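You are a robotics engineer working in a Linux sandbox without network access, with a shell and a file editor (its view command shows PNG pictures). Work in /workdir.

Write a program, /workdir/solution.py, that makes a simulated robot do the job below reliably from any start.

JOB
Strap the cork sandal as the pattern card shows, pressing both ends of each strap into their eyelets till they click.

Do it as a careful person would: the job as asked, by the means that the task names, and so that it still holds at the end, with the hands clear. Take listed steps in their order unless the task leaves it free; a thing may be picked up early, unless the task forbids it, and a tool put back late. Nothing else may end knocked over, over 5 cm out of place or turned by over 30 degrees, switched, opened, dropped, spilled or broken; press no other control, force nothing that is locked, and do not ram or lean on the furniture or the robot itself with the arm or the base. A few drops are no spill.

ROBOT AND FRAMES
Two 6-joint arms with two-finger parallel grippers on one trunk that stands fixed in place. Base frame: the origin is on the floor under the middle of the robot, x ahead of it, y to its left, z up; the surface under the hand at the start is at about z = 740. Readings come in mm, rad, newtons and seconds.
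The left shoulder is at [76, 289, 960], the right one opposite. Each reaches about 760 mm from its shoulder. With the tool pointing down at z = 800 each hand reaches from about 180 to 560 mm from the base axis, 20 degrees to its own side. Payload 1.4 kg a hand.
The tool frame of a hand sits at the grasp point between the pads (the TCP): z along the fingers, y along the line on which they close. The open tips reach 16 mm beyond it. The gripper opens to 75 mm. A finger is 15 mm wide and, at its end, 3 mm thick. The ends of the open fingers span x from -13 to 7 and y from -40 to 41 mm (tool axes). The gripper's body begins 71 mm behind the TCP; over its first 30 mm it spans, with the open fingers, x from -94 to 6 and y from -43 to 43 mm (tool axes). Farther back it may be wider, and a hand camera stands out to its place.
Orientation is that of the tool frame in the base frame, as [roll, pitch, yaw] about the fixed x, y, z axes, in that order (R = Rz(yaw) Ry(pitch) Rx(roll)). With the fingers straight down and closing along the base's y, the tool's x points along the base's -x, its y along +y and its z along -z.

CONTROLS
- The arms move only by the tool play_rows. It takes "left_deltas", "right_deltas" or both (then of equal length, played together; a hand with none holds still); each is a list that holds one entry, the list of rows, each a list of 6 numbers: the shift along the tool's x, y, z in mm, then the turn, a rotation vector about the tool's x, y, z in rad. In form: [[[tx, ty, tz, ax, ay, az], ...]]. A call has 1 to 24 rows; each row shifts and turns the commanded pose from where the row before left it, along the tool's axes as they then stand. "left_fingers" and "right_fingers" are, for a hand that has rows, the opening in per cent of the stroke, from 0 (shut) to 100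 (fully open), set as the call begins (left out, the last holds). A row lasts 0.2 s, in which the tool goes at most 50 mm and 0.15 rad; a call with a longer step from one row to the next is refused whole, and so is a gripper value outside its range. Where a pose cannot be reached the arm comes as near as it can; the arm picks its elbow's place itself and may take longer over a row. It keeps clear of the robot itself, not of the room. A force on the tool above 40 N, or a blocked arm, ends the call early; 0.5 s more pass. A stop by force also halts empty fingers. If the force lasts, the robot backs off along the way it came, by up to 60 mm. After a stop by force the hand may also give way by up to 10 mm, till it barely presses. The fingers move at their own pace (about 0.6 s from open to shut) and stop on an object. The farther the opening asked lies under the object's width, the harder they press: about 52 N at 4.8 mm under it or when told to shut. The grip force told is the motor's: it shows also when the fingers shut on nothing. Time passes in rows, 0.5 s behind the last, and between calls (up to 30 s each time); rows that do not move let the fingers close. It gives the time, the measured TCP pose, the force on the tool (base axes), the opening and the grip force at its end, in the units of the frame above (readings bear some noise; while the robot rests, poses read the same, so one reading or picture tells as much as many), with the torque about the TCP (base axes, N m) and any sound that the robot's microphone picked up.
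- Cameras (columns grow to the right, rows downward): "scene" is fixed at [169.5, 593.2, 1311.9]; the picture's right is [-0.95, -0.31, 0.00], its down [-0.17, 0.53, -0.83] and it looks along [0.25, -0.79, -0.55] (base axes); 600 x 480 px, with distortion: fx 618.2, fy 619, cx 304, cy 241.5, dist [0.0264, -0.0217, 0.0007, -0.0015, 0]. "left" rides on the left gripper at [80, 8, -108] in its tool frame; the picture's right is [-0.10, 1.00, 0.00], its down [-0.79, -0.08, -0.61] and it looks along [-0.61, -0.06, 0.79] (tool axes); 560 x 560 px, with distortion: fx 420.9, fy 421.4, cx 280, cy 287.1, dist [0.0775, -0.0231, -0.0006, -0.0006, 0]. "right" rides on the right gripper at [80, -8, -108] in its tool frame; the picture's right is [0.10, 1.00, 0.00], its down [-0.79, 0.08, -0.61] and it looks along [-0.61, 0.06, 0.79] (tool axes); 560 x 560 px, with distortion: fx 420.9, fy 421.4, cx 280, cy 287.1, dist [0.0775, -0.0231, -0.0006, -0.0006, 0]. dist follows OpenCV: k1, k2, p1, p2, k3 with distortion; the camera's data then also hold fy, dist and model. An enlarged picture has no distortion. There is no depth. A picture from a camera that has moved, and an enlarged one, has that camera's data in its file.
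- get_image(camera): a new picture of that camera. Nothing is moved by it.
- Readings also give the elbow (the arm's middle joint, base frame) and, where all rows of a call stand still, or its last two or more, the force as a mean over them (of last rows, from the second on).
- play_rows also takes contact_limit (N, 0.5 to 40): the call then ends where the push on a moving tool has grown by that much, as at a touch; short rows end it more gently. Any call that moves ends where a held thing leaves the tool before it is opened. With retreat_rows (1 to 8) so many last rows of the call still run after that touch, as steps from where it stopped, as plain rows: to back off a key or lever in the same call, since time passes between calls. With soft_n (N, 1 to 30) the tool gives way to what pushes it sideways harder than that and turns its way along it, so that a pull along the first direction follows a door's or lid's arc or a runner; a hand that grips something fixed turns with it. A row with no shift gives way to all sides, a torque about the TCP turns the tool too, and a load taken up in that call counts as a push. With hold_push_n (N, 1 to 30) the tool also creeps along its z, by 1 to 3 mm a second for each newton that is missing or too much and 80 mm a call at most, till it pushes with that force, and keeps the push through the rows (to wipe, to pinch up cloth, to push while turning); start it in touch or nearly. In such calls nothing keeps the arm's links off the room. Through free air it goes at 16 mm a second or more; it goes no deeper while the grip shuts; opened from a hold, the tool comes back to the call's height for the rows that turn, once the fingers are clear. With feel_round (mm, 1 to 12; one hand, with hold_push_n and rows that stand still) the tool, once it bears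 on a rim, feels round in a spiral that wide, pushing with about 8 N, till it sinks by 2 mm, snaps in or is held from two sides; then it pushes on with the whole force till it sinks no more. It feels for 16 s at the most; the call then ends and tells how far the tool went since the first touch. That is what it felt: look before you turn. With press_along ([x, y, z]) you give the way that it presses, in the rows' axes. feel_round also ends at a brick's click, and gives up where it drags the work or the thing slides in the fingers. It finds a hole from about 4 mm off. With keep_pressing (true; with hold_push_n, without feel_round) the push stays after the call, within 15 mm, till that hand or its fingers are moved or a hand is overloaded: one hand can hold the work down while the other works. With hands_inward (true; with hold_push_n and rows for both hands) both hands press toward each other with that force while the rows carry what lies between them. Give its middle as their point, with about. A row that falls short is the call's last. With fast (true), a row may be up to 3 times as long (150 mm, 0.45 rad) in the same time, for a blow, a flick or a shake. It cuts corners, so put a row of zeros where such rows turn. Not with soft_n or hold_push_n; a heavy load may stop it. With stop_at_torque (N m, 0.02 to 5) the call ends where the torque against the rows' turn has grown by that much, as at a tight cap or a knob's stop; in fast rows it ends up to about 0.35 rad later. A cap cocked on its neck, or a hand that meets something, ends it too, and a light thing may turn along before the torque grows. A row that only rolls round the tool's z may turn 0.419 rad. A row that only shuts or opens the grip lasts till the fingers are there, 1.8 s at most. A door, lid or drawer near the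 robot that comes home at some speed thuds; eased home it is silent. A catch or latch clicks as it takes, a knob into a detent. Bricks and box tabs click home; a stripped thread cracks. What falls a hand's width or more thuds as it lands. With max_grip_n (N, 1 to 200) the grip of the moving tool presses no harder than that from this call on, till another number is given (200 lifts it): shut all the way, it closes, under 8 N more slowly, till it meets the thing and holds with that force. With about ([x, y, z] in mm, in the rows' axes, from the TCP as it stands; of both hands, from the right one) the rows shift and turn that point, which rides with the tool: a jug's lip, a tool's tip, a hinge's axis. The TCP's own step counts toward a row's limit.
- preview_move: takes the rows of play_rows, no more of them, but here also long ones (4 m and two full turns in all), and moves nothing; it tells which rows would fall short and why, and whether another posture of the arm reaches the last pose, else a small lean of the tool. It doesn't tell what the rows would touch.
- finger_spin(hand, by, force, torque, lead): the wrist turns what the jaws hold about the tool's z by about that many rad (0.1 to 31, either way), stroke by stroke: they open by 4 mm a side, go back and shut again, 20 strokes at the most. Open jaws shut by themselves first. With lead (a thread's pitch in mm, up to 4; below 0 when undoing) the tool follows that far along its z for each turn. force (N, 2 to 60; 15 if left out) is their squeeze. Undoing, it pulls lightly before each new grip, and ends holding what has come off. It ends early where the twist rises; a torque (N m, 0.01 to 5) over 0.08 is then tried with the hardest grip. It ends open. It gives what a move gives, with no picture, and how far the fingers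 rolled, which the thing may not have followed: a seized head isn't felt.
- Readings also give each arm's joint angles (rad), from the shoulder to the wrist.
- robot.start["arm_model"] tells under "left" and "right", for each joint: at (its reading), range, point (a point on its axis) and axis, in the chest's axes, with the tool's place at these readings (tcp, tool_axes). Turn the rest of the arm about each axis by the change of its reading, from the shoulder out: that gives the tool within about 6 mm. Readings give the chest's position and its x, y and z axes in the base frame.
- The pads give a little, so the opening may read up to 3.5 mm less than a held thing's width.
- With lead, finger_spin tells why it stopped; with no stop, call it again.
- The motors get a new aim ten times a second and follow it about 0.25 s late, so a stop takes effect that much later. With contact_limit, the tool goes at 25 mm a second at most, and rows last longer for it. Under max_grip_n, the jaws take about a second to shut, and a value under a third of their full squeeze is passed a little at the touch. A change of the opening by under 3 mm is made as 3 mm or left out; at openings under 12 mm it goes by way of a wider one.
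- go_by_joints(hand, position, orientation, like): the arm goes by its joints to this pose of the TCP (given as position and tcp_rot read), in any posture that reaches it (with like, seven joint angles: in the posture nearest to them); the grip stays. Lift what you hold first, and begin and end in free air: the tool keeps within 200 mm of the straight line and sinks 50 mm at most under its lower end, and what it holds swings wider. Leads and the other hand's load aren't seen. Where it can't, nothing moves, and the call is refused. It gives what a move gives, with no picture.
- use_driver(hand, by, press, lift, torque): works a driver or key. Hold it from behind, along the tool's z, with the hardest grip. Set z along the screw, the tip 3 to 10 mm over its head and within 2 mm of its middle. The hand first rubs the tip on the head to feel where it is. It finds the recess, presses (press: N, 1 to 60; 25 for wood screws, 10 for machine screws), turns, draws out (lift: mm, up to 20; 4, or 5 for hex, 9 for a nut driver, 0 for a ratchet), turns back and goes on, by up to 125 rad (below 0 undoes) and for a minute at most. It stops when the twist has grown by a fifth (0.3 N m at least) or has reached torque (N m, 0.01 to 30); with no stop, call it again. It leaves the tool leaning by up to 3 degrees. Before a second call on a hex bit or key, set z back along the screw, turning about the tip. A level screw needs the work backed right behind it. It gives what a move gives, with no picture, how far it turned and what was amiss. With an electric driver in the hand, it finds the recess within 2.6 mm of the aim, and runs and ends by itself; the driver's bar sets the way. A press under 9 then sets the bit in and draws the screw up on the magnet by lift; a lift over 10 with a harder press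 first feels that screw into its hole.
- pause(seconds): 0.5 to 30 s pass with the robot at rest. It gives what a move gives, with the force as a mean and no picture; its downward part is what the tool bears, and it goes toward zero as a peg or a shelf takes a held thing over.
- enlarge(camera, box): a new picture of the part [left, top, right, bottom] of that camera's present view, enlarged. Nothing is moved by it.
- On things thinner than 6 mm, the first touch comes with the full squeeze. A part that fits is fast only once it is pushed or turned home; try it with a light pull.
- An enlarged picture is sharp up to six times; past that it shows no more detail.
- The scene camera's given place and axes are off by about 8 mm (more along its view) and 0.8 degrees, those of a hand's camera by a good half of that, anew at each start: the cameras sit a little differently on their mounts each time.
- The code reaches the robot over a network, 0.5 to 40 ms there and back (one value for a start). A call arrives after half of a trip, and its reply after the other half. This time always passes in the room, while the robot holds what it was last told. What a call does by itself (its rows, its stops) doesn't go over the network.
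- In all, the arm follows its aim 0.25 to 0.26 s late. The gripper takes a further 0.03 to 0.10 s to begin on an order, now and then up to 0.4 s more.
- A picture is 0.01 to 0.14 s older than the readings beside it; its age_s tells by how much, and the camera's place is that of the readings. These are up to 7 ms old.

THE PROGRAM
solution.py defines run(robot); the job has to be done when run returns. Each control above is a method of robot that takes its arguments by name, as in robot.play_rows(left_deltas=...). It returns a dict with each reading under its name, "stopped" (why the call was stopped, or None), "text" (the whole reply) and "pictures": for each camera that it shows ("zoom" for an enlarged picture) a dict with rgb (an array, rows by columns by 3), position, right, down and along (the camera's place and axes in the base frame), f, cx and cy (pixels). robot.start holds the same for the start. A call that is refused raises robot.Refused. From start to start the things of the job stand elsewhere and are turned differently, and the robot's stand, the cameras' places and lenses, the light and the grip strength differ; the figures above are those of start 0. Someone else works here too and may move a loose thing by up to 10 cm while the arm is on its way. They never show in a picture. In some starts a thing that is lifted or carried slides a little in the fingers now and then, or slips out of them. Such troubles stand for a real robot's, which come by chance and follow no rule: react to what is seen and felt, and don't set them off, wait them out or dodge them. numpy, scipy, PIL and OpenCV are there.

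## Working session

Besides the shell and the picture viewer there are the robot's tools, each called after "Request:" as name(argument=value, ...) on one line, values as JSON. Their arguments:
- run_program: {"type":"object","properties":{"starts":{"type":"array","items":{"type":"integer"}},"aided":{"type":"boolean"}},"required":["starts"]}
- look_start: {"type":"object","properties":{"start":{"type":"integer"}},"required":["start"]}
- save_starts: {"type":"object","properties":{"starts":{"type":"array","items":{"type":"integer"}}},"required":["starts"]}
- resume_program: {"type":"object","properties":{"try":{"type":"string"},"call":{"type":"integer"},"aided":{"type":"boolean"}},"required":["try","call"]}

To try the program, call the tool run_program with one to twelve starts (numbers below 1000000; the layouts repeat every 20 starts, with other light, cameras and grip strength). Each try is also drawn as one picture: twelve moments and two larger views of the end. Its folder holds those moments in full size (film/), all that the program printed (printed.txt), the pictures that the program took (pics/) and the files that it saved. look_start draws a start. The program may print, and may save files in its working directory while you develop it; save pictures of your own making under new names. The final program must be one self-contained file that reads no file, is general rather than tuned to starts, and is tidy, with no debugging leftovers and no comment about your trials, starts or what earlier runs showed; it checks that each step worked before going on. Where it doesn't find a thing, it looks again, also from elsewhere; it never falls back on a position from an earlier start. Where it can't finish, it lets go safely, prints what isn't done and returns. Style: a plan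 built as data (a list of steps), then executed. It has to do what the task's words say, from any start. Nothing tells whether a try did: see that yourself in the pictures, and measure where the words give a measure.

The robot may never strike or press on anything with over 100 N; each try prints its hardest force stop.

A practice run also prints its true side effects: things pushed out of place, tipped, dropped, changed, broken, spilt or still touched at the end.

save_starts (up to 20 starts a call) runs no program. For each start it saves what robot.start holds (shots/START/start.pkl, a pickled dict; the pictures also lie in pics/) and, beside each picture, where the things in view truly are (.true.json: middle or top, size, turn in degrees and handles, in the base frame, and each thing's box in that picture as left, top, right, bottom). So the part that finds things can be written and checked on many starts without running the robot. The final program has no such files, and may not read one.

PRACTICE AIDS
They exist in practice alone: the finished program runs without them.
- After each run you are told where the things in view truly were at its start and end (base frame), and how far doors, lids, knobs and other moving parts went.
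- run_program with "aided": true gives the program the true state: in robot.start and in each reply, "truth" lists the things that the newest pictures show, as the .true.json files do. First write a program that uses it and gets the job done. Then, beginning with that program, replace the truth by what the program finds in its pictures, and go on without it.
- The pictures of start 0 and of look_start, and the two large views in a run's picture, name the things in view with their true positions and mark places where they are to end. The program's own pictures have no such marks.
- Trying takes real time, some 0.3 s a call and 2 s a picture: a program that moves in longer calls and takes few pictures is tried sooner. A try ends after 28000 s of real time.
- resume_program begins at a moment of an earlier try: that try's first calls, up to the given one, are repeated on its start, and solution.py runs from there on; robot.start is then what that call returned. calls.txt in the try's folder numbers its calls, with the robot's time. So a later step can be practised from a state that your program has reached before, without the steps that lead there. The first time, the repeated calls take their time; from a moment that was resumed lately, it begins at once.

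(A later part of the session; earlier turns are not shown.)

View /workdir/view/m.png

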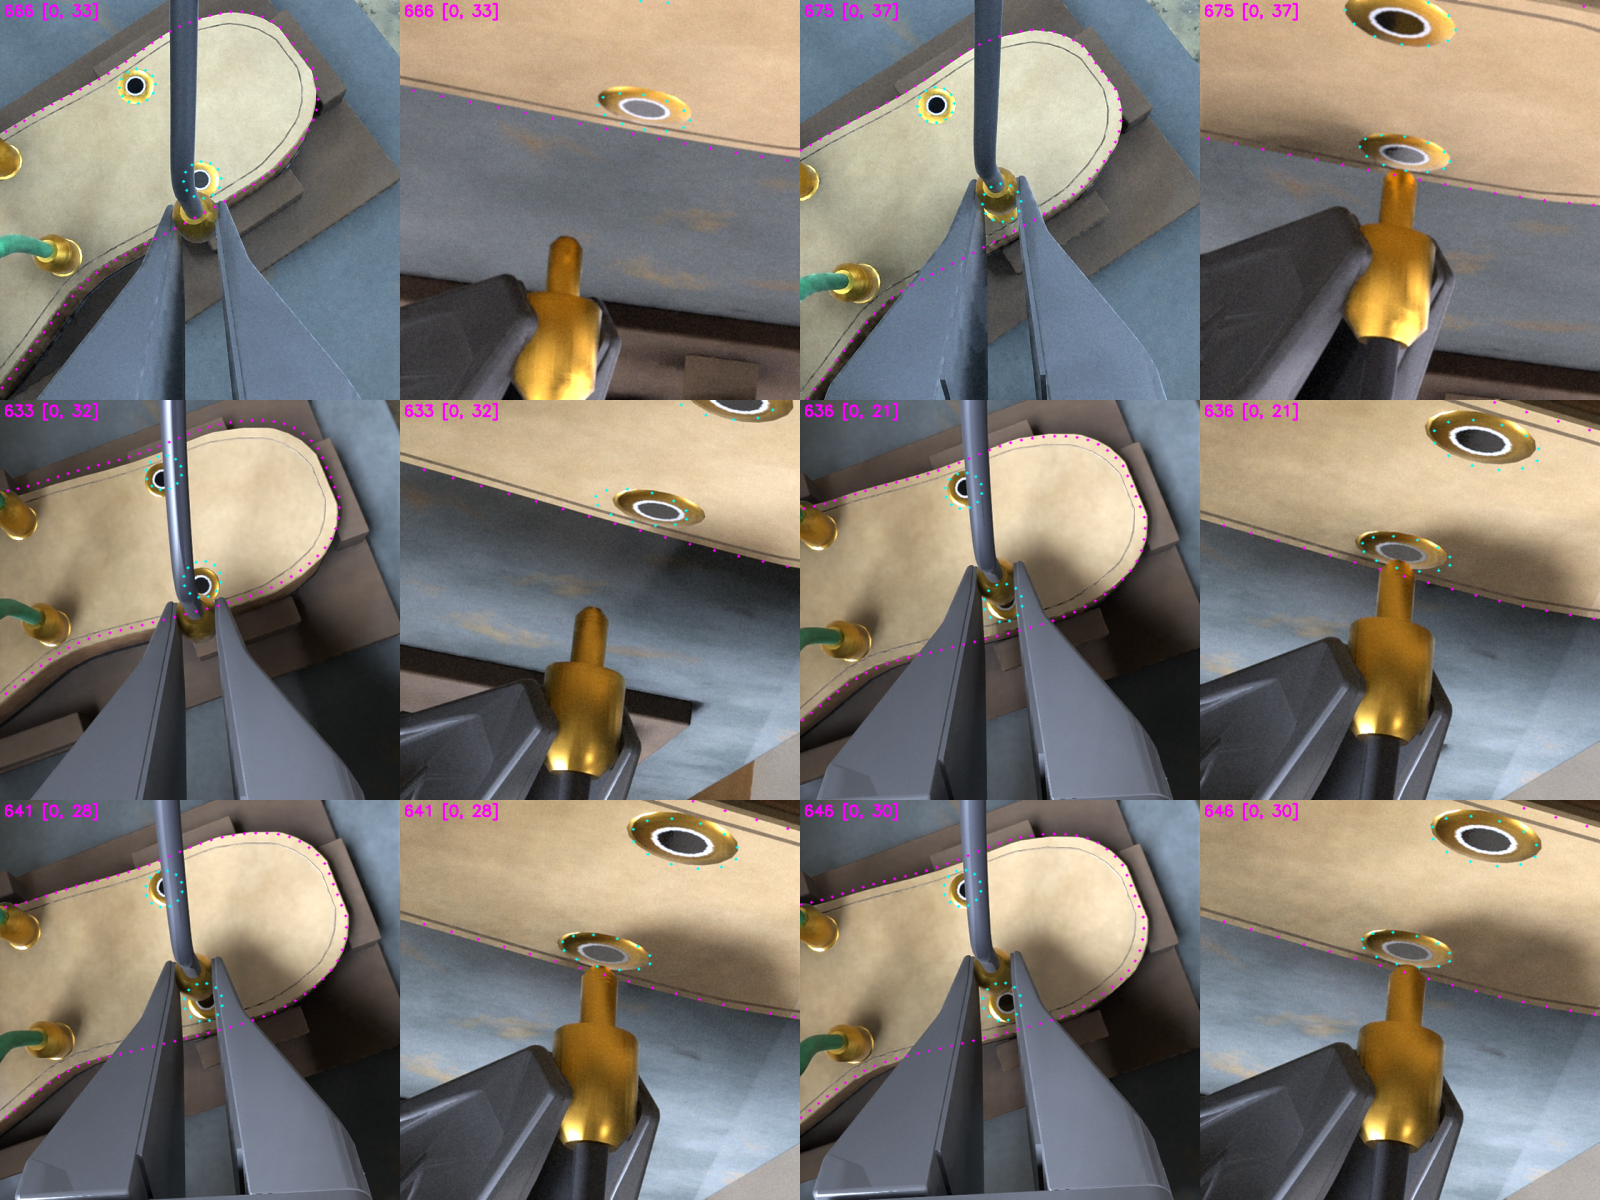

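```bash
cd /workdir/dev/src && cat b_view.py c_see.py
```

```text
# ------------------------------------------------------------------------------------------------ vision

class View:
    """A picture and the pose of its camera (axes: right, down, along)."""

    def __init__(self, picture, frame):
        self.rgb = picture["rgb"].astype(np.float32)
        self.frame = frame
        self.focal = np.array([picture["f"], picture.get("fy", picture["f"])])
        self.centre = np.array([picture["cx"], picture["cy"]])
        self.dist = picture.get("dist", np.zeros(5))

    def project(self, points, frame=None):
        local = apply(inverse(self.frame if frame is None else frame), points)
        x, y = np.moveaxis(local[..., :2] / np.maximum(local[..., 2:], 1.0), -1, 0)
        k1, k2, p1, p2, k3 = self.dist
        r = np.minimum(x * x + y * y, 1.5)
        gain = 1 + r * (k1 + r * (k2 + r * k3))
        return self.centre + self.focal * np.stack([x * gain + 2 * p1 * x * y + p2 * (r + 2 * x * x),
                                                    y * gain + 2 * p2 * x * y + p1 * (r + 2 * y * y)], axis=-1)

    def rays(self, pixels):
        """The directions in which pixels look."""
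        lens = np.array([[self.focal[0], 0, self.centre[0]], [0, self.focal[1], self.centre[1]], [0, 0, 1]])
        flat = cv2.undistortPoints(np.array(pixels, float).reshape(-1, 1, 2), lens, np.array(self.dist, float))[:, 0]
        return unit(np.c_[flat, np.ones(len(flat))]) @ self.frame[:3, :3].T

    def scale(self, point):
        """Pixels per mm at a point."""
        return self.focal[0] / apply(inverse(self.frame), point)[2]

    def apart(self, points, others):
        """By how many mm the line of sight to each point misses the nearest of some others."""
        eye = self.frame[:3, 3]
        rays, others = unit(points - eye)[..., None, :], np.reshape(others, (-1, 3)) - eye
        return np.linalg.norm(np.cross(rays, others), axis=-1).min(axis=-1, initial=np.inf)

    def shows(self, points, border=2):
        pixels = self.project(points)
        return ((pixels > border) & (pixels < np.array(self.rgb.shape[1::-1]) - 1 - border)).all(axis=-1)

    def plan(self, xs, ys, z):
        """The picture laid on a level plane (rows go with x, columns with y), and where it has data."""
        points = np.stack(np.broadcast_arrays(xs[:, None], ys[None, :], z), axis=-1)
        pixels = self.project(points).astype(np.float32)
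        return cv2.remap(self.rgb, pixels, None, cv2.INTER_LINEAR), self.shows(points)


def sample(image, pixels):
    return map_coordinates(image, [pixels[..., 1], pixels[..., 0]], order=1, cval=np.nan)


def sole_outline(count=150):
    """Evenly spaced points round the sole's top face, and their outward normals."""
    stations, fine = np.linspace(0, np.pi, len(SOLE_EDGES[0])), np.linspace(0, np.pi, 200)
    left, right = (np.c_[-SOLE_LENGTH / 2 * np.cos(fine), CubicSpline(stations, edge)(fine), 0 * fine]
                   for edge in SOLE_EDGES)
    loop = np.vstack([left, right[::-1], left[:1]])
    run = np.r_[0, np.cumsum(np.linalg.norm(np.diff(loop, axis=0), axis=1))]
    points = np.stack([np.interp(np.linspace(0, run[-1], count, endpoint=False), run, c) for c in loop.T], axis=1)
    return points, unit(np.cross(UP, np.roll(points, -1, axis=0) - np.roll(points, 1, axis=0)))


OUTLINE, OUTWARD = sole_outline()


def cork(rgb):
    """A channel in which the cork stands out from jig, table and fingers."""
    return rgb[..., 0] - 0.5 * rgb[..., 2]


def search_sole(view, reach, turns):
    """Finds the outline within reach of the origin, a little stretched if need be; gives the camera's pose."""
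    step, half = 2.0, 72
    span = np.arange(-half - int(reach / step), half + int(reach / step) + 1) * step
    image, known = view.plan(span, span, 0.0)
    image = cv2.GaussianBlur(cork(image), (0, 0), 1.0)
    slope = np.stack(np.gradient(image), axis=-1)
    slope *= (cv2.erode(known.astype(np.uint8), np.ones((7, 7))) / (np.linalg.norm(slope, axis=-1) + 4))[..., None]
    best = (-np.inf, None)
    for angle, long, wide in itertools.product(turns, (0.88, 0.94, 1, 1.06, 1.12), (0.92, 1, 1.08)):
        shape = turn(np.radians(angle) * UP) @ np.diag([long, wide, 1])
        points = OUTLINE @ shape.T
        stencil = np.zeros((2 * half + 1, 2 * half + 1, 2), np.float32)
        stencil[tuple(np.rint(points[:, :2] / step).astype(int).T + half)] = -(OUTWARD @ shape.T)[:, :2]
        _, score, _, (column, row) = cv2.minMaxLoc(cv2.matchTemplate(slope.astype(np.float32), stencil, cv2.TM_CCORR))
        if score > best[0]:
            best = (score, points + [span[row + half], span[column + half], 0], angle)
    _, points, angle = best
    pixels = view.project(points)
    guess = inverse(pose(turn(np.radians(angle) * UP), points.mean(axis=0) - OUTLINE.mean(axis=0))) @ view.frame

    def misfit(x):
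        return np.r_[(view.project(OUTLINE, twist(x) @ guess) - pixels).ravel(), x[:3] / 3, x[3:] * 100]

    return twist(least_squares(misfit, np.zeros(6)).x) @ guess


def slopes(image, pixels, normals, offsets):
    """How fast an image's value grows (per pixel) along lines through the pixels."""
    profiles = sample(image, pixels[:, None] + normals[:, None] * offsets[:, None])
    return gaussian_filter1d(profiles, 2, axis=1, order=1, mode="nearest") / (offsets[1] - offsets[0])


def strongest(responses, offsets):
    """Where along each line the response peaks, and how high; 0 where it has no peak or leaves the picture."""
    whole, responses = np.isfinite(responses).all(axis=1), np.nan_to_num(responses)
    peak = np.clip(responses.argmax(axis=1), 1, len(offsets) - 2)
    before, top, after = (responses[np.arange(len(peak)), peak + k] for k in (-1, 0, 1))
    between = np.clip((after - before) / (2 * (2 * top - before - after) + 1e-9), -1, 1)
    return offsets[peak] + between * (offsets[1] - offsets[0]), top * whole * (top >= np.maximum(before, after))


def fit_sole(view, frame):
    """Fits the camera's pose to the sole's edge. Gives it and the share of the edge that fits."""
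    image = cv2.GaussianBlur(cork(view.rgb), (0, 0), 0.6)
    for reach in (10, 6, 4, 3):
        pixels = view.project(OUTLINE, frame)
        normal = unit(np.roll(pixels, -1, axis=0) - np.roll(pixels, 1, axis=0)) @ [[0, 1], [-1, 0]]
        normal *= np.sign(np.sum(normal * (view.project(OUTLINE + OUTWARD, frame) - pixels), axis=1))[:, None]
        offsets = np.arange(-reach, reach + 0.01, 0.25)
        place, strength = strongest(-slopes(image, pixels, normal, offsets), offsets)
        edge, seen = pixels + normal * place[:, None], strength > 4
        if seen.sum() < 30:
            return frame, 0.0

        def misfit(x):
            return np.sum((view.project(OUTLINE, frame @ twist(x)) - edge) * normal, axis=1)[seen]

        fit = least_squares(misfit, np.zeros(6), loss="cauchy", f_scale=reach / 7, x_scale=[1] * 3 + [0.005] * 3)
        frame = frame @ twist(fit.x)
    return frame, np.sum(np.abs(fit.fun) < 0.7) / len(OUTLINE)


def brass(rgb):
    """How yellow a colour is: about 0.75 on brass, 0.3 on cork and 0 on the table, the straps and the fingers."""
    return np.maximum(rgb[..., :2].min(axis=-1) - rgb[..., 2], 0) / (rgb[..., 1] + 10)


def find_fingertip(view, tip):
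    """The pixel of a finger's inner tip corner, seen against the cork, or None."""
    scale, (column, row) = view.scale(tip), view.project(tip)
    smooth = cv2.GaussianBlur(view.rgb, (0, 0), 1.5)
    warmth = (smooth[..., 0] - smooth[..., 2]) / (smooth[..., 0] + smooth[..., 2] + 20)
    behind = np.median(warmth[:max(int(row - 6 * scale), 10)])
    finger = np.percentile(warmth[int(row + 6 * scale):], 5)
    grey = cv2.morphologyEx(np.uint8(warmth < 0.6 * behind + 0.4 * finger), cv2.MORPH_OPEN, np.ones((5, 5)))
    _, labels = cv2.connectedComponents(grey)
    if behind - finger < 0.05 or not labels[-1].any():
        return None
    mask = labels == np.bincount(labels[-1][labels[-1] > 0]).argmax()
    top = mask.any(axis=1).argmax()
    if abs(top - row) > 8 * scale:
        return None
    near, far = (np.flatnonzero(mask[int(top + depth * scale)]) for depth in (1.0, 4.0))
    inner = near[0] if tip[1] > 0 else near[-1]
    if abs(inner - column) > 10 * scale or not 1.5 < len(near) / scale < 4.5 or len(far) / scale > 7.5:
        return None
    return np.array([inner, top], float)


def find_ring(view, place, reach):
    """Where an empty eyelet near a place seems to lie, or None: glare changes its colours, but not its circles."""
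    if not view.shows(place):
        return None
    pitch, half, reach = 0.2, 36, reach / max(unit(view.frame[:3, 3] - place)[2], 0.35)
    span = np.arange(-half - int(reach / pitch), half + int(reach / pitch) + 1) * pitch
    image, known = view.plan(place[0] + span, place[1] + span, RING_TOP)
    image, known = cv2.GaussianBlur(image, (0, 0), 1.2), cv2.erode(np.uint8(known), np.ones((7, 7)))
    offsets, match = np.moveaxis(np.mgrid[-half:half + 1, -half:half + 1], 0, -1) * pitch, 0
    for values, radius in (np.log(image[..., 2] + 20) / 2, HOLE), (brass(image), LINER), (-brass(image), RING):
        slope = np.stack(np.gradient(values), axis=-1)
        slope *= (known / (np.linalg.norm(slope, axis=-1) + 0.01))[..., None]
        circle = np.abs(np.linalg.norm(offsets, axis=-1, keepdims=True) - radius) < 0.15
        match += cv2.matchTemplate(np.float32(slope), np.float32(offsets / radius * circle / circle.sum()), cv2.TM_CCORR)
    _, score, _, (column, row) = cv2.minMaxLoc(match / 3)
    return place + [span[row + half], span[column + half], RING_TOP] if score > 0.43 else None


def leeway(shift, swing, depth):
    """A matrix that makes a camera's twist of six errors of size 1: shifts, and swings (rad) about a point ahead."""
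    matrix = np.diag(np.repeat([shift, swing], 3))
    matrix[:3, 3:] = swing * np.cross(np.eye(3), [0, 0, depth])
    return matrix


def register(view, names, reach, doubt, hides=None):
    """Corrects a view's pose by the empty eyelets in it; doubt is how far it may be off (mm, rad).

    Gives the number of eyelets that fit and the leeway that is left.
    """
    given, loose = view.frame, leeway(*doubt, np.linalg.norm(view.frame[:3, 3]))
    for reach in (reach, 2):
        found = [(EYELETS[name], find_ring(view, EYELETS[name], reach)) for name in names]
        found = [(place + RING_TOP * UP, view.project(seen), view.scale(seen)) for place, seen in found
                 if seen is not None and not (hides and hides(view, seen))]
        if not found:
            view.frame = given
            return 0, loose
        places, pixels, scales = (np.array(column) for column in zip(*found))

        def gaps(x):
            return (view.project(places, given @ twist(loose @ x)) - pixels) / np.maximum(0.12 * scales, 0.25)[:, None]

        x = least_squares(lambda x: np.r_[gaps(x).ravel(), x], np.zeros(6), loss="soft_l1", f_scale=2).x
        view.frame = given @ twist(loose @ x)
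    fitting = np.linalg.norm(gaps(x), axis=1) < 4
    rates = np.array([(gaps(x + 1e-3 * e) - gaps(x))[fitting].ravel() * 1e3 for e in np.eye(6)])
    return fitting.sum(), loose @ np.linalg.cholesky(np.linalg.inv(rates @ rates.T + np.eye(6)))


def find_cap(view, place, reach):
    """Where the flat back of an upright end seems to lie in a view from above, or None. Its cord hides half of it."""
    smooth = cv2.GaussianBlur(view.rgb, (0, 0), 0.15 * view.scale(place))
    yellow = np.log(np.maximum(smooth[..., :2].min(axis=-1) - smooth[..., 2], 0) + 10)
    steps = np.arange(-reach, reach, 0.12)
    middles = place + np.array(list(itertools.product(steps, steps, [0])))
    rim = np.array([level(heading_of(view.frame[:3, 1]) + angle) for angle in range(-90, 91, 12)])
    inner, outer = (sample(yellow, view.project(middles[:, None] + radius * rim)) for radius in (3.15, 3.85))
    scores = np.sort(np.nan_to_num(inner - outer), axis=1)[:, 2:8].mean(axis=1)
    return middles[scores.argmax()] if scores.max() > 0.15 else None


def brass_spots(view):
    """The middles of the brass patches in a picture."""
    mask = np.uint8(brass(cv2.GaussianBlur(view.rgb, (0, 0), 1.0)) > 0.5)
    _, _, stats, middles = cv2.connectedComponentsWithStats(cv2.morphologyEx(mask, cv2.MORPH_CLOSE, np.ones((3, 3))))
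    return middles[(stats[:, cv2.CC_STAT_AREA] > 20) & (stats[:, cv2.CC_STAT_AREA] < 4000)]


def crossings(first, second):
    """The places at which the rays to brass patches in two views meet."""
    spots = brass_spots(first), brass_spots(second)
    if min(len(part) for part in spots) == 0:
        return []
    places, a, b = [], first.frame[:3, 3], second.frame[:3, 3]
    for u, v in itertools.product(first.rays(spots[0]), second.rays(spots[1])):
        s, t = np.linalg.lstsq(np.c_[u, -v], b - a, rcond=None)[0]
        if min(s, t) > 60 and np.linalg.norm(a + s * u - b - t * v) < 7:
            places.append((a + s * u + b + t * v) / 2)
    return places


def brassiness(view, place):
    """How surely each pixel shows brass, blurred by half a mm at a place."""
    return np.clip(cv2.GaussianBlur(brass(view.rgb), (0, 0), 0.5 * view.scale(place)) * 2.5 - 0.6, 0, 1)


def cover(view, image, middles, axes):
    """For many poses of an end: how much more brass a view shows inside its outline than just outside."""
    inside = [(z, 0) for z in (-11, -7, -3, 1, 5, 7, 9, 11)] + [(z, r) for z in (-8, -3, 1.5) for r in (-4.3, 4.3)]
    outside = [(16, 0), (-16, 0)] + [(z, side * r) for side in (1, -1)
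                                     for z, r in ((-14, 6), (-8, 8), (-3, 8), (2, 8), (5.5, 4.6), (9, 4.3), (12, 4.3))]
    lengthwise, sideways = np.array(inside + outside).T[:, :, None]
    across = unit(np.cross(axes, middles - view.frame[:3, 3]))
    points = middles[:, None] + lengthwise * axes[:, None] + sideways * across[:, None]
    values = np.nan_to_num(sample(image, view.project(points)))
    return values[:, :len(inside)].mean(axis=1) - values[:, len(inside):].mean(axis=1)


def search_end(views, place, lying):
    """The pose near a place in which an end covers the brass in the views best, and the worst view's score."""
    images = [brassiness(view, place) for view in views]
    free = np.array([1, 1, 0 if lying else 1])
    random = np.random.default_rng(0)
    middles, axes = np.tile(place, (30, 1)), random.normal(size=(30, 3)) * free
    for shift, swing in ((3, 3), (2, 0.4), (1.2, 0.25), (0.7, 0.15), (0.4, 0.08)):
        middles = np.repeat(middles, 40, axis=0) + shift * random.normal(size=(1200, 3)) * free
        axes = unit(np.repeat(axes, 40, axis=0) + swing * random.normal(size=(1200, 3)) * free)
        scores = [cover(view, image, middles, axes) for view, image in zip(views, images)]
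        best = np.argsort(-np.sum(scores, axis=0))[:30]
        middles, axes, score = middles[best], axes[best], np.min(scores, axis=0)[best[0]]
    return pointing(axes[0], middles[0]), score


def misplacement(view, end, reach):
    """The shift across the line of sight that lays an end best on the brass in a view."""
    steps = np.arange(-reach, reach + 0.1, 0.5)
    shifts = np.array(list(itertools.product(steps, steps))) @ pointing(end[:3, 3] - view.frame[:3, 3], 0)[:3, :2].T
    scores = cover(view, brassiness(view, end[:3, 3]), end[:3, 3] + shifts, np.tile(end[:3, 2], (len(shifts), 1)))
    return shifts[scores.argmax()]


def strap_colour(views, end):
    """The colour of the cord that leaves an end."""
    def colour(lengths, radii):
        points = apply(end, [(r * np.cos(a), r * np.sin(a), z) for z in lengths for r in radii for a in (0, 2, 4)])
        seen = np.vstack([np.stack([sample(view.rgb[..., c], view.project(points)) for c in range(3)], axis=-1)
                          for view in views])
        return np.nan_to_num(seen).T + 5

    (red, green, _), metal = colour(range(-22, -15), [1.0]), colour(range(-8, 2), [2.0, 4.0])
    if np.percentile(red / green, 75) > 1.6:
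        return "red"
    if np.percentile(green / red, 75) > 1.35:
        return "green"
    return "white" if np.median(green) > np.median(metal[1]) else "black"


END_PARTS = [np.array([(r * np.cos(a), r * np.sin(a), z) for z, r in part for a in np.arange(48) * np.pi / 24])
             for part in (PIN, BARREL)]


def silhouette(view, end):
    """Points of an end (in its frame) along its outline in a view, and the outline's normals there."""
    hulls = [part[cv2.convexHull(np.float32(view.project(apply(end, part))), returnPoints=False)[:, 0]]
             for part in END_PARTS]
    scale, points, normals = view.scale(end[:3, 3]), [], []
    for hull, other in zip(hulls, hulls[::-1]):
        loop = np.vstack([hull, hull[:1]])
        run = np.r_[0, np.cumsum(np.linalg.norm(np.diff(view.project(apply(end, loop)), axis=0), axis=1))]
        spaced = np.stack([np.interp(np.arange(0, run[-1], 0.7 * scale), run, c) for c in loop.T], axis=1)
        pixels, border = view.project(apply(end, spaced)), np.float32(view.project(apply(end, other)))
        normal = unit(np.roll(pixels, -1, axis=0) - np.roll(pixels, 1, axis=0)) @ [[0, 1], [-1, 0]]
        normal *= np.sign(np.sum(normal * (pixels - pixels.mean(axis=0)), axis=1))[:, None]
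        outer = np.array([cv2.pointPolygonTest(border, tuple(pixel), True) < -0.6 * scale for pixel in pixels])
        points.append(spaced[outer])
        normals.append(normal[outer])
    return np.vstack(points), np.vstack(normals)


def fit_end(views, guess, leeways, prior, hides=None, reaches=(2.5, 1.6, 1.0, 0.8)):
    """Fits an end to its outline in the views, whose poses may give by their leeways.

    prior(end, frames): further residuals; hides(view, points): which points of the outline can't be seen.
    Gives the end's pose, the views' poses and, for each view, the length of outline that fits.
    """
    def poses(x):
        parts = np.split(x[5:], len(views))
        return guess @ twist(np.r_[x[:5], 0]), [view.frame @ twist(loose @ part)
                                                for view, loose, part in zip(views, leeways, parts)]

    def gaps(end, frames):
        return [np.sum((view.project(apply(end, points), frame) - edge) * normals, axis=1) / scale
                for view, frame, scale, (points, normals, edge) in zip(views, frames, scales, edges)]

    def misfit(x):
        end, frames = poses(x)
        gap, soft = np.concatenate(gaps(end, frames)), reach / 4
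        return np.r_[np.sign(gap) * np.sqrt(np.log1p((gap / soft) ** 2)) * soft / 0.3, x[5:], prior(end, frames)]

    scales = [view.scale(guess[:3, 3]) for view in views]
    images = [[cv2.GaussianBlur(image, (0, 0), max(0.6, 0.1 * scale))
               for image in (brass(view.rgb), np.log(view.rgb.mean(axis=-1) + 20))]
              for view, scale in zip(views, scales)]
    x = np.zeros(5 + sum(loose.shape[1] for loose in leeways))
    for reach in reaches:
        (end, frames), edges = poses(x), []
        for view, frame, image, scale in zip(views, frames, images, scales):
            points, normals = silhouette(view, end)
            pixels = view.project(apply(end, points), frame)
            offsets = np.arange(-1, 1.001, 0.1 / reach) * max(reach * scale, 2.5)
            yellow, bright = (slopes(channel, pixels, normals, offsets) for channel in image)
            place, strength = strongest(np.maximum(-yellow, 0) + 0.35 * np.abs(bright), offsets)
            seen = strength * max(0.6 * scale, 2.5) > 0.1
            if hides:
                seen &= ~hides(view, apply(end, points))
            edges.append((points[seen], normals[seen], (pixels + normals * place[:, None])[seen]))
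        x = least_squares(misfit, x, x_scale=np.r_[1, 1, 1, 0.1, 0.1, np.ones(len(x) - 5)], ftol=1e-4).x
    end, frames = poses(x)
    return end, frames, [0.7 * np.sum(np.abs(gap) < max(0.3, 0.7 / scale))
                         for gap, scale in zip(gaps(end, frames), scales)]
```

```bash
cd /workdir/dev/src && cat d_rig.py e_cal.py
```

```text
# ------------------------------------------------------------------------------------------------- robot

STROKE = 75.0
OPENING = 22.0                      # of the fingers round a barrel
TIP = np.array([7.0, 0.0, 16.0])    # midway between the fingertips' corners on the camera's side, in tool axes
HAND_BOXES = np.array([[[-94, -60, -110], [7, 60, -71]], [[-100, -55, -280], [12, 55, -110]],
                       [[7, -17, -127], [99, 17, -107]]], float)    # the gripper's body, the wrist and the camera
HAND_MARGINS = np.repeat([15, 22, 28], [18, 54, 27])    # that the robot keeps between a hand's points and the other hand
BODY = np.array([[[-500, -500, 0], [180, 500, 865]], [[0, 225, 0], [125, 360, 990]],
                 [[0, -360, 0], [125, -225, 990]]])    # the robot's trunk and shoulders, in the base frame


def hand_points(gap):
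    """Points on the outside of a hand whose fingers are gap apart, in tool axes; the fingertips come first."""
    fingers = [(x, side * (gap / 2 + thickness), z) for x, z, thickness in
               ((7, 16, 3), (-2, 16, 3), (-12, 6, 5), (7, 5, 5), (7, -6, 8), (7, -17, 10),
                (7, -30, 13), (-35, -25, 13), (-65, -50, 18))
               for side in (1, -1)]
    boxes = [point for low, high in HAND_BOXES for point in itertools.product(*np.linspace(low, high, 3).T)]
    return np.array(fingers + boxes)


def box_gap(points, low, high):
    """About how far points lie outside a box (below 0: inside)."""
    return np.maximum(low - points, points - high).max(axis=-1)


def hand_gap(points, gap):
    """About how far points (in tool axes) lie outside a hand whose fingers are gap apart."""
    x, y, z = points[..., 0], np.abs(points[..., 1]) - gap / 2, points[..., 2]
    fingers = np.maximum.reduce([x - 7, z - 16, -71 - z, -y, y - 3 - 0.25 * (16 - z), 0.73 * (z - 16) - 0.69 * (x + 2)])
    return np.minimum.reduce([fingers] + [box_gap(points, *box) for box in HAND_BOXES])


def end_gap(points):
    """About how far points (in an end's frame) lie outside it and the first bit of its cord."""
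    radius, z = np.hypot(points[..., 0], points[..., 1]), points[..., 2]
    return np.minimum(np.maximum(radius - 6, np.abs(z + 5) - 8), np.maximum(radius - 2.5, np.abs(z + 15) - 28))


def sight_lines(points, eye):
    """Samples of the lines from points to a camera, closer together near the points."""
    way = eye - points
    length = np.linalg.norm(way, axis=-1, keepdims=True)
    steps = np.minimum(np.geomspace(1, 250, 28)[:, None], length[..., None, :] - 45)
    return points[..., None, :] + steps * (way / length)[..., None, :]


def clearance(tool, gap=STROKE, card=145):
    """How far a hand keeps from table, jig, sole and card; but for the fingertips, 8 mm count as none."""
    points = apply(tool, hand_points(gap))
    x, _, z = points.T
    gaps = np.minimum.reduce([z - TABLE + 2.5, (card - x) * 0.91 + (z - TABLE) * 0.42]
                             + [box_gap(points, *box) for box in JIG])
    return min(gaps[:12].min(), gaps[12:].min() - 8)


def given_frame(picture):
    """A camera's pose in the base frame as the robot tells it."""
    axes = np.array([picture["right"], picture["down"], picture["along"]], float).T
    return pose(Rotation.from_matrix(axes).as_matrix(), picture["position"])


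class Arm:
    """An arm and its camera, with a model of how their true poses differ from what the motors read."""

    # Joint offsets (rad), sag of the joints (rad for each m of lever), the camera's mount, the sole's place.
    USUAL = np.r_[[0] * 6, [0.005, 0.003, 0.011, 0.093, 0.138], [0] * 12]
    SPREAD = np.r_[[0.04] * 6, [0.007, 0.004, 0.008, 0.04, 0.05], [5] * 3, [0.008] * 3, 25, 25, 8, 0.01, 0.01, 0.05]

    def __init__(self, rig, side):
        self.rig, self.side = rig, side
        self.sign = 1 if side == "left" else -1
        self.chain = Chain(rig.reading, side)
        self.lens = rig.reading["pictures"][side]
        self.mount = inverse(self.read_pose()) @ given_frame(self.lens)
        self.base = np.eye(4)
        self.errors = self.USUAL
        self.sole_sights, self.tip_sights, self.calibrated = [], [], False
        self.held = None    # the pose, in the tool's frame, of the strap end between the fingers

    def read(self, name):
        return self.rig.reading[f"{self.side}_{name}"]

    def gap(self):
        return self.read("grip_width")

    def on_barrel(self):
        return 8.5 < self.gap() < 13

    def read_pose(self):
        return pose(Rotation.from_euler("xyz", self.read("tcp_rot")).as_matrix(), self.read("position"))

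    def joints(self):
        q = self.chain.solve(self.read_pose())
        return np.delete(self.read("joint angles"), 2) if q is None else q

    def slack(self, q, errors):
        """How far each joint truly stands from its reading."""
        tool, points, axes = self.chain.forward(q)
        levers = np.sum(axes * np.cross(UP, apply(tool, [-20, 0, -110]) - points), axis=1) / 1000
        elbow = axes[1] @ np.cross(UP, points[2] - points[1]) / 1000
        return errors[:6] + np.r_[0, errors[6] * elbow + errors[7] * levers[1], errors[8:11] * levers[2:5], 0]

    def tool(self, q=None, errors=None):
        q, errors = self.joints() if q is None else q, self.errors if errors is None else errors
        return twist(errors[17:]) @ self.base @ self.chain.forward(q + self.slack(q, errors))[0]

    def eye(self, errors=None):
        """The camera's pose in the tool's frame."""
        return self.mount @ twist((self.errors if errors is None else errors)[11:17])

    def end(self):
        """The pose of the held end."""
        return self.tool() @ self.held

    def solve(self, target):
        q = self.chain.solve(inverse(twist(self.errors[17:]) @ self.base) @ target)
        return None if q is None else q - self.slack(q, self.errors)

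    def margin(self, target):
        return self.chain.margin(self.solve(target))

    def learn(self):
        """Fits the error model to all sights of the sole and of the fingertips."""
        def misfit(errors):
            eye = self.eye(errors)
            parts = [weight @ difference(seen, self.tool(q, errors) @ eye) for q, seen, weight in self.sole_sights]
            parts += [(view.project(point, eye) - pixel) / view.scale(point) / 0.1
                      for view, point, pixel in self.tip_sights]
            return np.concatenate(parts + [(errors - self.USUAL) / self.SPREAD])

        self.errors = least_squares(misfit, self.errors, x_scale=self.SPREAD, loss="soft_l1", f_scale=3,
                                    ftol=1e-4).x

    def correct(self, shift):
        """Takes note, until the model is next fitted, that the hand truly stands by this shift elsewhere."""
        self.errors = self.errors + np.r_[[0] * 17, shift, 0, 0, 0]

    def view(self):
        picture = self.rig.robot.get_image(camera=self.side)["pictures"][self.side]
        return View(picture, self.tool() @ self.eye())

    def zoom(self, point, radius):
        """An enlarged view of all that lies within a radius of a point."""
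        wide = View(self.lens, self.tool() @ self.eye())
        size = np.array(wide.rgb.shape[1::-1])
        half = np.clip(radius * wide.scale(point), 47, size.min() / 2)
        middle = np.clip(wide.project(point), half, size - half)
        box = [int(v) for v in np.r_[middle - half, middle + half]]
        return View(self.rig.robot.enlarge(camera=self.side, box=box)["pictures"]["zoom"], wide.frame)

    def move(self, target, **options):
        self.rig.move({self: target}, **options)

    def fingers(self, opening, rest=4):
        """Sets the opening (mm) and waits for so many rows."""
        self.rig.play({self: np.zeros((rest, 6))}, {self: opening})


class Rig:
    """The robot and its latest readings."""

    def __init__(self, robot):
        self.robot, self.reading = robot, robot.start
        self.arms = Arm(self, "left"), Arm(self, "right")
        self.located = False
        self.filled = set()    # the eyelets that are done
        self.snaps = 0

    def arm(self, side):
        return self.arms[side == "right"]

    def other(self, arm):
        return self.arms[arm.side == "left"]

    def holders(self):
        return [arm for arm in self.arms if arm.held is not None]

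    def empty_eyelets(self):
        return [name for name in EYELETS if name not in self.filled]

    def cords(self, rule=all):
        """Points on the ends that stand on the sole, and along the arch of each strap with all (or any) of them in."""
        points = [EYELETS[name] + height * UP for name in self.filled for height in (5, 15, 25)]
        for colour, *names in PATTERN:
            if rule(name in self.filled for name in names):
                a, b = (EYELETS[name] for name in names)
                half = np.linalg.norm(b - a) / 2
                height = np.sqrt(2 * ((STRAP_LENGTH[colour] - 26) / np.pi) ** 2 - half ** 2)
                points += [(a + b) / 2 + (b - a) / 2 * np.cos(t) + (16 + height * np.sin(t)) * UP
                           for t in np.linspace(0, np.pi, 15)]
        return np.reshape(points, (-1, 3))

    def play(self, rows, openings=None):
        for first in range(0, len(next(iter(rows.values()))), 24):
            order = {f"{arm.side}_deltas": [part[first:first + 24].tolist()] for arm, part in rows.items()}
            order.update({f"{arm.side}_fingers": 100 * gap / STROKE for arm, gap in (openings or {}).items()})
            self.reading = self.robot.play_rows(**order)
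            self.snaps += any(line.startswith("heard") and "snap" in line for line in self.reading["text"].splitlines())
            for arm in self.holders():
                if not arm.on_barrel():
                    arm.held = None
                    raise Trouble(f"the end slipped from the {arm.side} hand")
            if self.reading["stopped"]:
                raise Trouble(self.reading["stopped"])

    def move(self, targets, openings=None, step=35.0, within=4.0, tries=2, allowed=12.0):
        """Brings tools to their targets together, and corrects what the soft joints leave."""
        for _ in range(tries):
            goals = {arm: arm.solve(target) for arm, target in targets.items()}
            if min(arm.chain.margin(goal) for arm, goal in goals.items()) < 0:
                raise Trouble("a pose is out of reach")
            for count in itertools.count(1):
                rows = {arm: rows_along(arm.chain, arm.joints(), goal, count) for arm, goal in goals.items()}
                if all(np.linalg.norm(part.reshape(-1, 2, 3) / [[step], [0.12]], axis=2).max() <= 1
                       for part in rows.values()):
                    break
            self.play(rows, openings)
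            left = [difference(arm.tool(), target) for arm, target in targets.items()]
            miss = max(np.linalg.norm(d[:3]) + 30 * np.linalg.norm(d[3:]) for d in left)
            if miss < within:
                break
        if miss > allowed:
            raise Trouble("a hand fell short of its pose")


def rows_along(chain, start, goal, count):
    """Rows from one posture to another: in a straight line where the tool turns little, else joint by joint."""
    first = chain.forward(start)[0]
    whole = difference(first, chain.forward(goal)[0])
    shares = np.linspace(0, 1, count + 1)
    if np.linalg.norm(whole[3:]) < 0.35:
        way = [first @ twist(share * whole) for share in shares]
    else:
        way = [chain.forward(start + share * (goal - start))[0] for share in shares]
    return np.array([difference(a, b) for a, b in zip(way, way[1:])])


# ------------------------------------------------------------------------------------ moving and looking

def room(arm, tool, gap=None, other_tool=None):
    """How far a hand keeps from the body, from the straps on the sole and from a margin round the other hand."""
    other, gap = arm.rig.other(arm), arm.gap() if gap is None else gap
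    between = inverse(tool) @ (other.tool() if other_tool is None else other_tool)
    return min(box_gap(apply(inverse(arm.base) @ tool, hand_points(gap))[:, None], BODY[:, 0], BODY[:, 1]).min(),
               hand_gap(apply(inverse(tool), arm.rig.cords()), gap).min(initial=np.inf),
               (hand_gap(apply(between, hand_points(other.gap())), gap) - HAND_MARGINS).min(),
               (hand_gap(apply(inverse(between), hand_points(gap)), other.gap()) - HAND_MARGINS).min())


def crowding(arm, tools, other_tool=None):
    """A cost that grows as the poses of a hand come near anything else."""
    least = min(room(arm, tool, OPENING, other_tool) for tool in tools)
    return 4 * max(20 - least, 0) + 10 * max(5 - least, 0)


def cord_gap(rig, points):
    """How far points keep from the straps on the sole, as these stand or are about to."""
    return np.linalg.norm(points[:, None] - rig.cords(any), axis=-1).min(initial=np.inf) - 5


def sight_room(arm, eye, target):
    """How far the line from an arm's camera to a target keeps from the other hand and from standing straps."""
    other = arm.rig.other(arm)
    line = target + np.arange(25, np.linalg.norm(eye - target), 8)[:, None] * unit(eye - target)
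    return min(cord_gap(arm.rig, line), hand_gap(apply(inverse(other.tool()), line), other.gap()).min())


def base_pose(arm, rotation, position):
    return twist(arm.errors[17:]) @ arm.base @ pose(rotation, position)


def rest_pose(arm):
    """Out of the other hand's way and high above everything on the table."""
    return base_pose(arm, facing(0, -10), [290, 340 * arm.sign, TABLE_IN_BASE + 220])


def admitted(arm, stops):
    """Whether the robot finds that it can take a hand through these poses."""
    postures = [arm.joints()] + [arm.solve(stop) for stop in stops]
    if min(arm.chain.margin(q) for q in postures[1:]) < 0.01:
        return False
    rows = np.vstack([rows_along(arm.chain, a, b, 4) for a, b in zip(postures, postures[1:])])
    return "fall short" not in arm.rig.robot.preview_move(**{f"{arm.side}_deltas": [rows.tolist()]})["text"]


def route(arm, target, then=()):
    """The stops on the clearest way to a pose from which the hand can go on to some others, or None."""
    def least_gap(tools):
        return np.array([min(clearance(tool, arm.gap()) for tool in tools), min(room(arm, tool) for tool in tools)])

    def shortfall(stops):
        postures = [arm.joints()] + [arm.solve(stop) for stop in stops]
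        if any(q is None for q in postures):
            return np.inf
        tools = [arm.tool(a + share * (b - a)) for a, b in zip(postures, postures[1:]) for share in np.arange(8) / 8]
        return max(0, *(wanted - least_gap(tools)))

    wanted = np.minimum(least_gap([arm.tool(), target]) - 3, 15)
    ways = [[target]] + [[shifted(tool, max(height - tool[2, 3], 0) * UP) for tool in (arm.tool(), target)] + [target]
                         for height in (60, 110, 150)]
    if arm.held is None:
        ways += [[way[0], rest_pose(arm)] + way[1:] for way in ways[1:]]
    for allowed in (0, 12):
        for way in ways:
            if shortfall(way) <= allowed and admitted(arm, way + list(then)):
                return way
    return None


def follow(arm, stops, **options):
    if stops is None:
        raise Trouble(f"the {arm.side} hand has no free way")
    for stop in stops[:-1]:
        if np.abs(difference(arm.tool(), stop)).max() > 0.1:
            arm.move(stop, **{**options, "tries": 1})
    arm.move(stops[-1], **options)


def travel(arm, *targets, **options):
    """Takes a hand to the first of some poses to which there is a way."""
    follow(arm, next(filter(None, (route(arm, target) for target in targets)), None), **options)


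def retire(arm):
    travel(arm, rest_pose(arm), tries=1)


def carry(rig, targets):
    """Takes held ends in straight lines to where they are in the target poses; the hands turn on the way."""
    ways = {arm: (arm.end(), difference(arm.end(), target @ arm.held)) for arm, target in targets.items()}
    count = 1 + int(max(np.linalg.norm(way[3:]) for _, way in ways.values()) / 0.3)
    for share in np.arange(1, count + 1) / count:
        rig.move({arm: start @ twist(share * way) @ inverse(arm.held) for arm, (start, way) in ways.items()},
                 step=14, tries=1, allowed=25)


def viewpoints(arm, ray, target, distances):
    """All safe tool poses from which a ray of the camera (in its axes) meets the target."""
    tools = []
    for heading, tilt, roll, distance in itertools.product(range(-105, 106, 15), range(-45, 31, 15),
                                                           (-20, 0, 20), distances):
        tool = placing(facing(heading, tilt, roll), apply(arm.eye(), distance * unit(np.array(ray, float))), target)
        across = -arm.sign * apply(inverse(arm.base), apply(tool, [0, 0, -200]))[1]
        if across < 90 and arm.margin(tool) > 0.12 and clearance(tool) > 25 and room(arm, tool) > 20:
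            tools.append(tool)
    return tools


def sameness(direction, seen):
    """A cost for looking in about a direction that has been tried."""
    return sum(6 * max(25 - degrees_between(direction, other), 0) for other in seen)


def look_from(arm, target, direction, distance, avoid=()):
    """Takes the camera to where it looks at a target as nearly in a direction as it can, but in none to avoid."""
    def cost(tool):
        eye = (tool @ arm.eye())[:3, 3]
        return (degrees_between(target - eye, direction) + 3 * max(12 - sight_room(arm, eye, target), 0)
                + 6 * np.abs(arm.solve(tool) - arm.joints()).max() + abs(np.linalg.norm(target - eye) - distance) / 10
                + sameness(target - eye, avoid))

    travel(arm, *sorted(viewpoints(arm, (0, -0.3, 1), target, (distance, distance + 60)), key=cost)[:8], tries=1)
    return target - (arm.tool() @ arm.eye())[:3, 3]


def slanting(heading, dip):
    """The direction with this heading that goes down by the dip."""
    return level(heading) * np.cos(np.radians(dip)) - UP * np.sin(np.radians(dip))


# ------------------------------------------------------------------------------------------- calibration

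def locate_sole(rig):
    """Finds the sole roughly, with any camera and from several places, and makes its frame the arms' frame."""
    middle = pose(position=[-400, 0, TABLE - TABLE_IN_BASE])
    pictures = rig.reading["pictures"]
    for heading in (None, 25, 50):
        if heading:
            rig.move({arm: base_pose(arm, facing(-arm.sign * heading, 0), [300, 200 * arm.sign, TABLE_IN_BASE + 250])
                      for arm in rig.arms})
            pictures = {name: rig.robot.get_image(camera=name)["pictures"][name] for name in pictures}
        for name in ("scene", "left", "right"):
            view = View(pictures[name], middle @ given_frame(pictures[name]))
            frame, share = fit_sole(view, search_sole(view, 260, range(-45, 46, 3)))
            sole = view.frame @ inverse(frame)
            if share > 0.45 and sole[2, 2] > 0.98 and abs(sole[2, 3]) < 50:
                sole = pose(turn(np.radians(heading_of(sole[:3, 0])) * UP), sole[:3, 3] * [1, 1, 0])
                for arm in rig.arms:
                    arm.base = inverse(sole) @ middle
                rig.move({arm: rest_pose(arm) for arm in rig.arms}, tries=1)
                rig.located = True
                return
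    raise Trouble("the sole was not found")


def sight_sole(arm, reach=0):
    """Takes a picture. If enough eyelets show in it near where they should, the arm learns from it."""
    view = arm.view()
    expected = view.frame
    if reach:
        view.frame, _ = fit_sole(view, search_sole(view, reach, range(-9, 10, 3)))
    names = arm.rig.empty_eyelets()
    count, loose = register(view, names, 8, (10, 0.08))
    if count >= np.clip(len(names) - 2, 2, 5) and np.linalg.norm(difference(view.frame, expected)[3:]) < 0.2:
        loose = np.c_[loose, leeway(0.5, 0.002, 150)]
        arm.sole_sights.append((arm.joints(), view.frame, np.linalg.inv(np.linalg.cholesky(loose @ loose.T))))
        arm.learn()
    else:
        view.frame = expected
    return view


def calibrate(rig, side):
    """A hand looks at the sole from postures as unlike as can be, and at each fingertip against the cork."""
    arm = rig.arm(side)
    arm.fingers(STROKE, 1)
    postures = [arm.solve(tool) for tool in viewpoints(arm, (0, -0.25, 1), np.zeros(3), (210, 260))
                if (tool @ arm.eye())[2, 3] > 100]
    if not postures:
        raise Trouble("the sole is out of reach")
    chosen = [min(postures, key=lambda q: np.linalg.norm(q - arm.joints()))]
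    for _ in range(13):
        chosen.append(max(postures, key=lambda q: min(np.linalg.norm((q - c) * [2, 2, 1, 1, 1.5, 0.6]) for c in chosen)))
    for batch in chosen[:8], chosen[8:11], chosen[11:]:
        while batch and len(arm.sole_sights) < 8:
            batch.sort(key=lambda q: np.abs(q - arm.joints()).max())
            stops = route(arm, arm.tool(batch.pop(0)))
            if stops:
                follow(arm, stops, tries=1)
                sight_sole(arm, 60 if len(arm.sole_sights) < 4 else 0)
    if len(arm.sole_sights) < 5:
        raise Trouble(f"the {arm.side} camera saw too little of the sole")
    for finger in (1, -1):
        tip = TIP + [0, finger * arm.gap() / 2, 0]
        tools = viewpoints(arm, apply(inverse(arm.eye()), tip), np.array([50.0, 0, 0]), (220, 250))
        tools.sort(key=lambda tool: np.abs(arm.solve(tool) - arm.joints()).max() - (tool @ arm.eye())[2, 3] / 150)
        for first in range(0, 32, 8):
            travel(arm, *tools[first:first + 8], tries=1)
            view = arm.zoom(apply(arm.tool(), tip), 15)
            view.frame = arm.eye()
            pixel = find_fingertip(view, tip)
            if pixel is not None:
                arm.tip_sights.append((view, tip, pixel))
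                break
        else:
            raise Trouble(f"a fingertip of the {arm.side} hand was not seen")
    arm.learn()
    arm.calibrated = True
    retire(arm)
```

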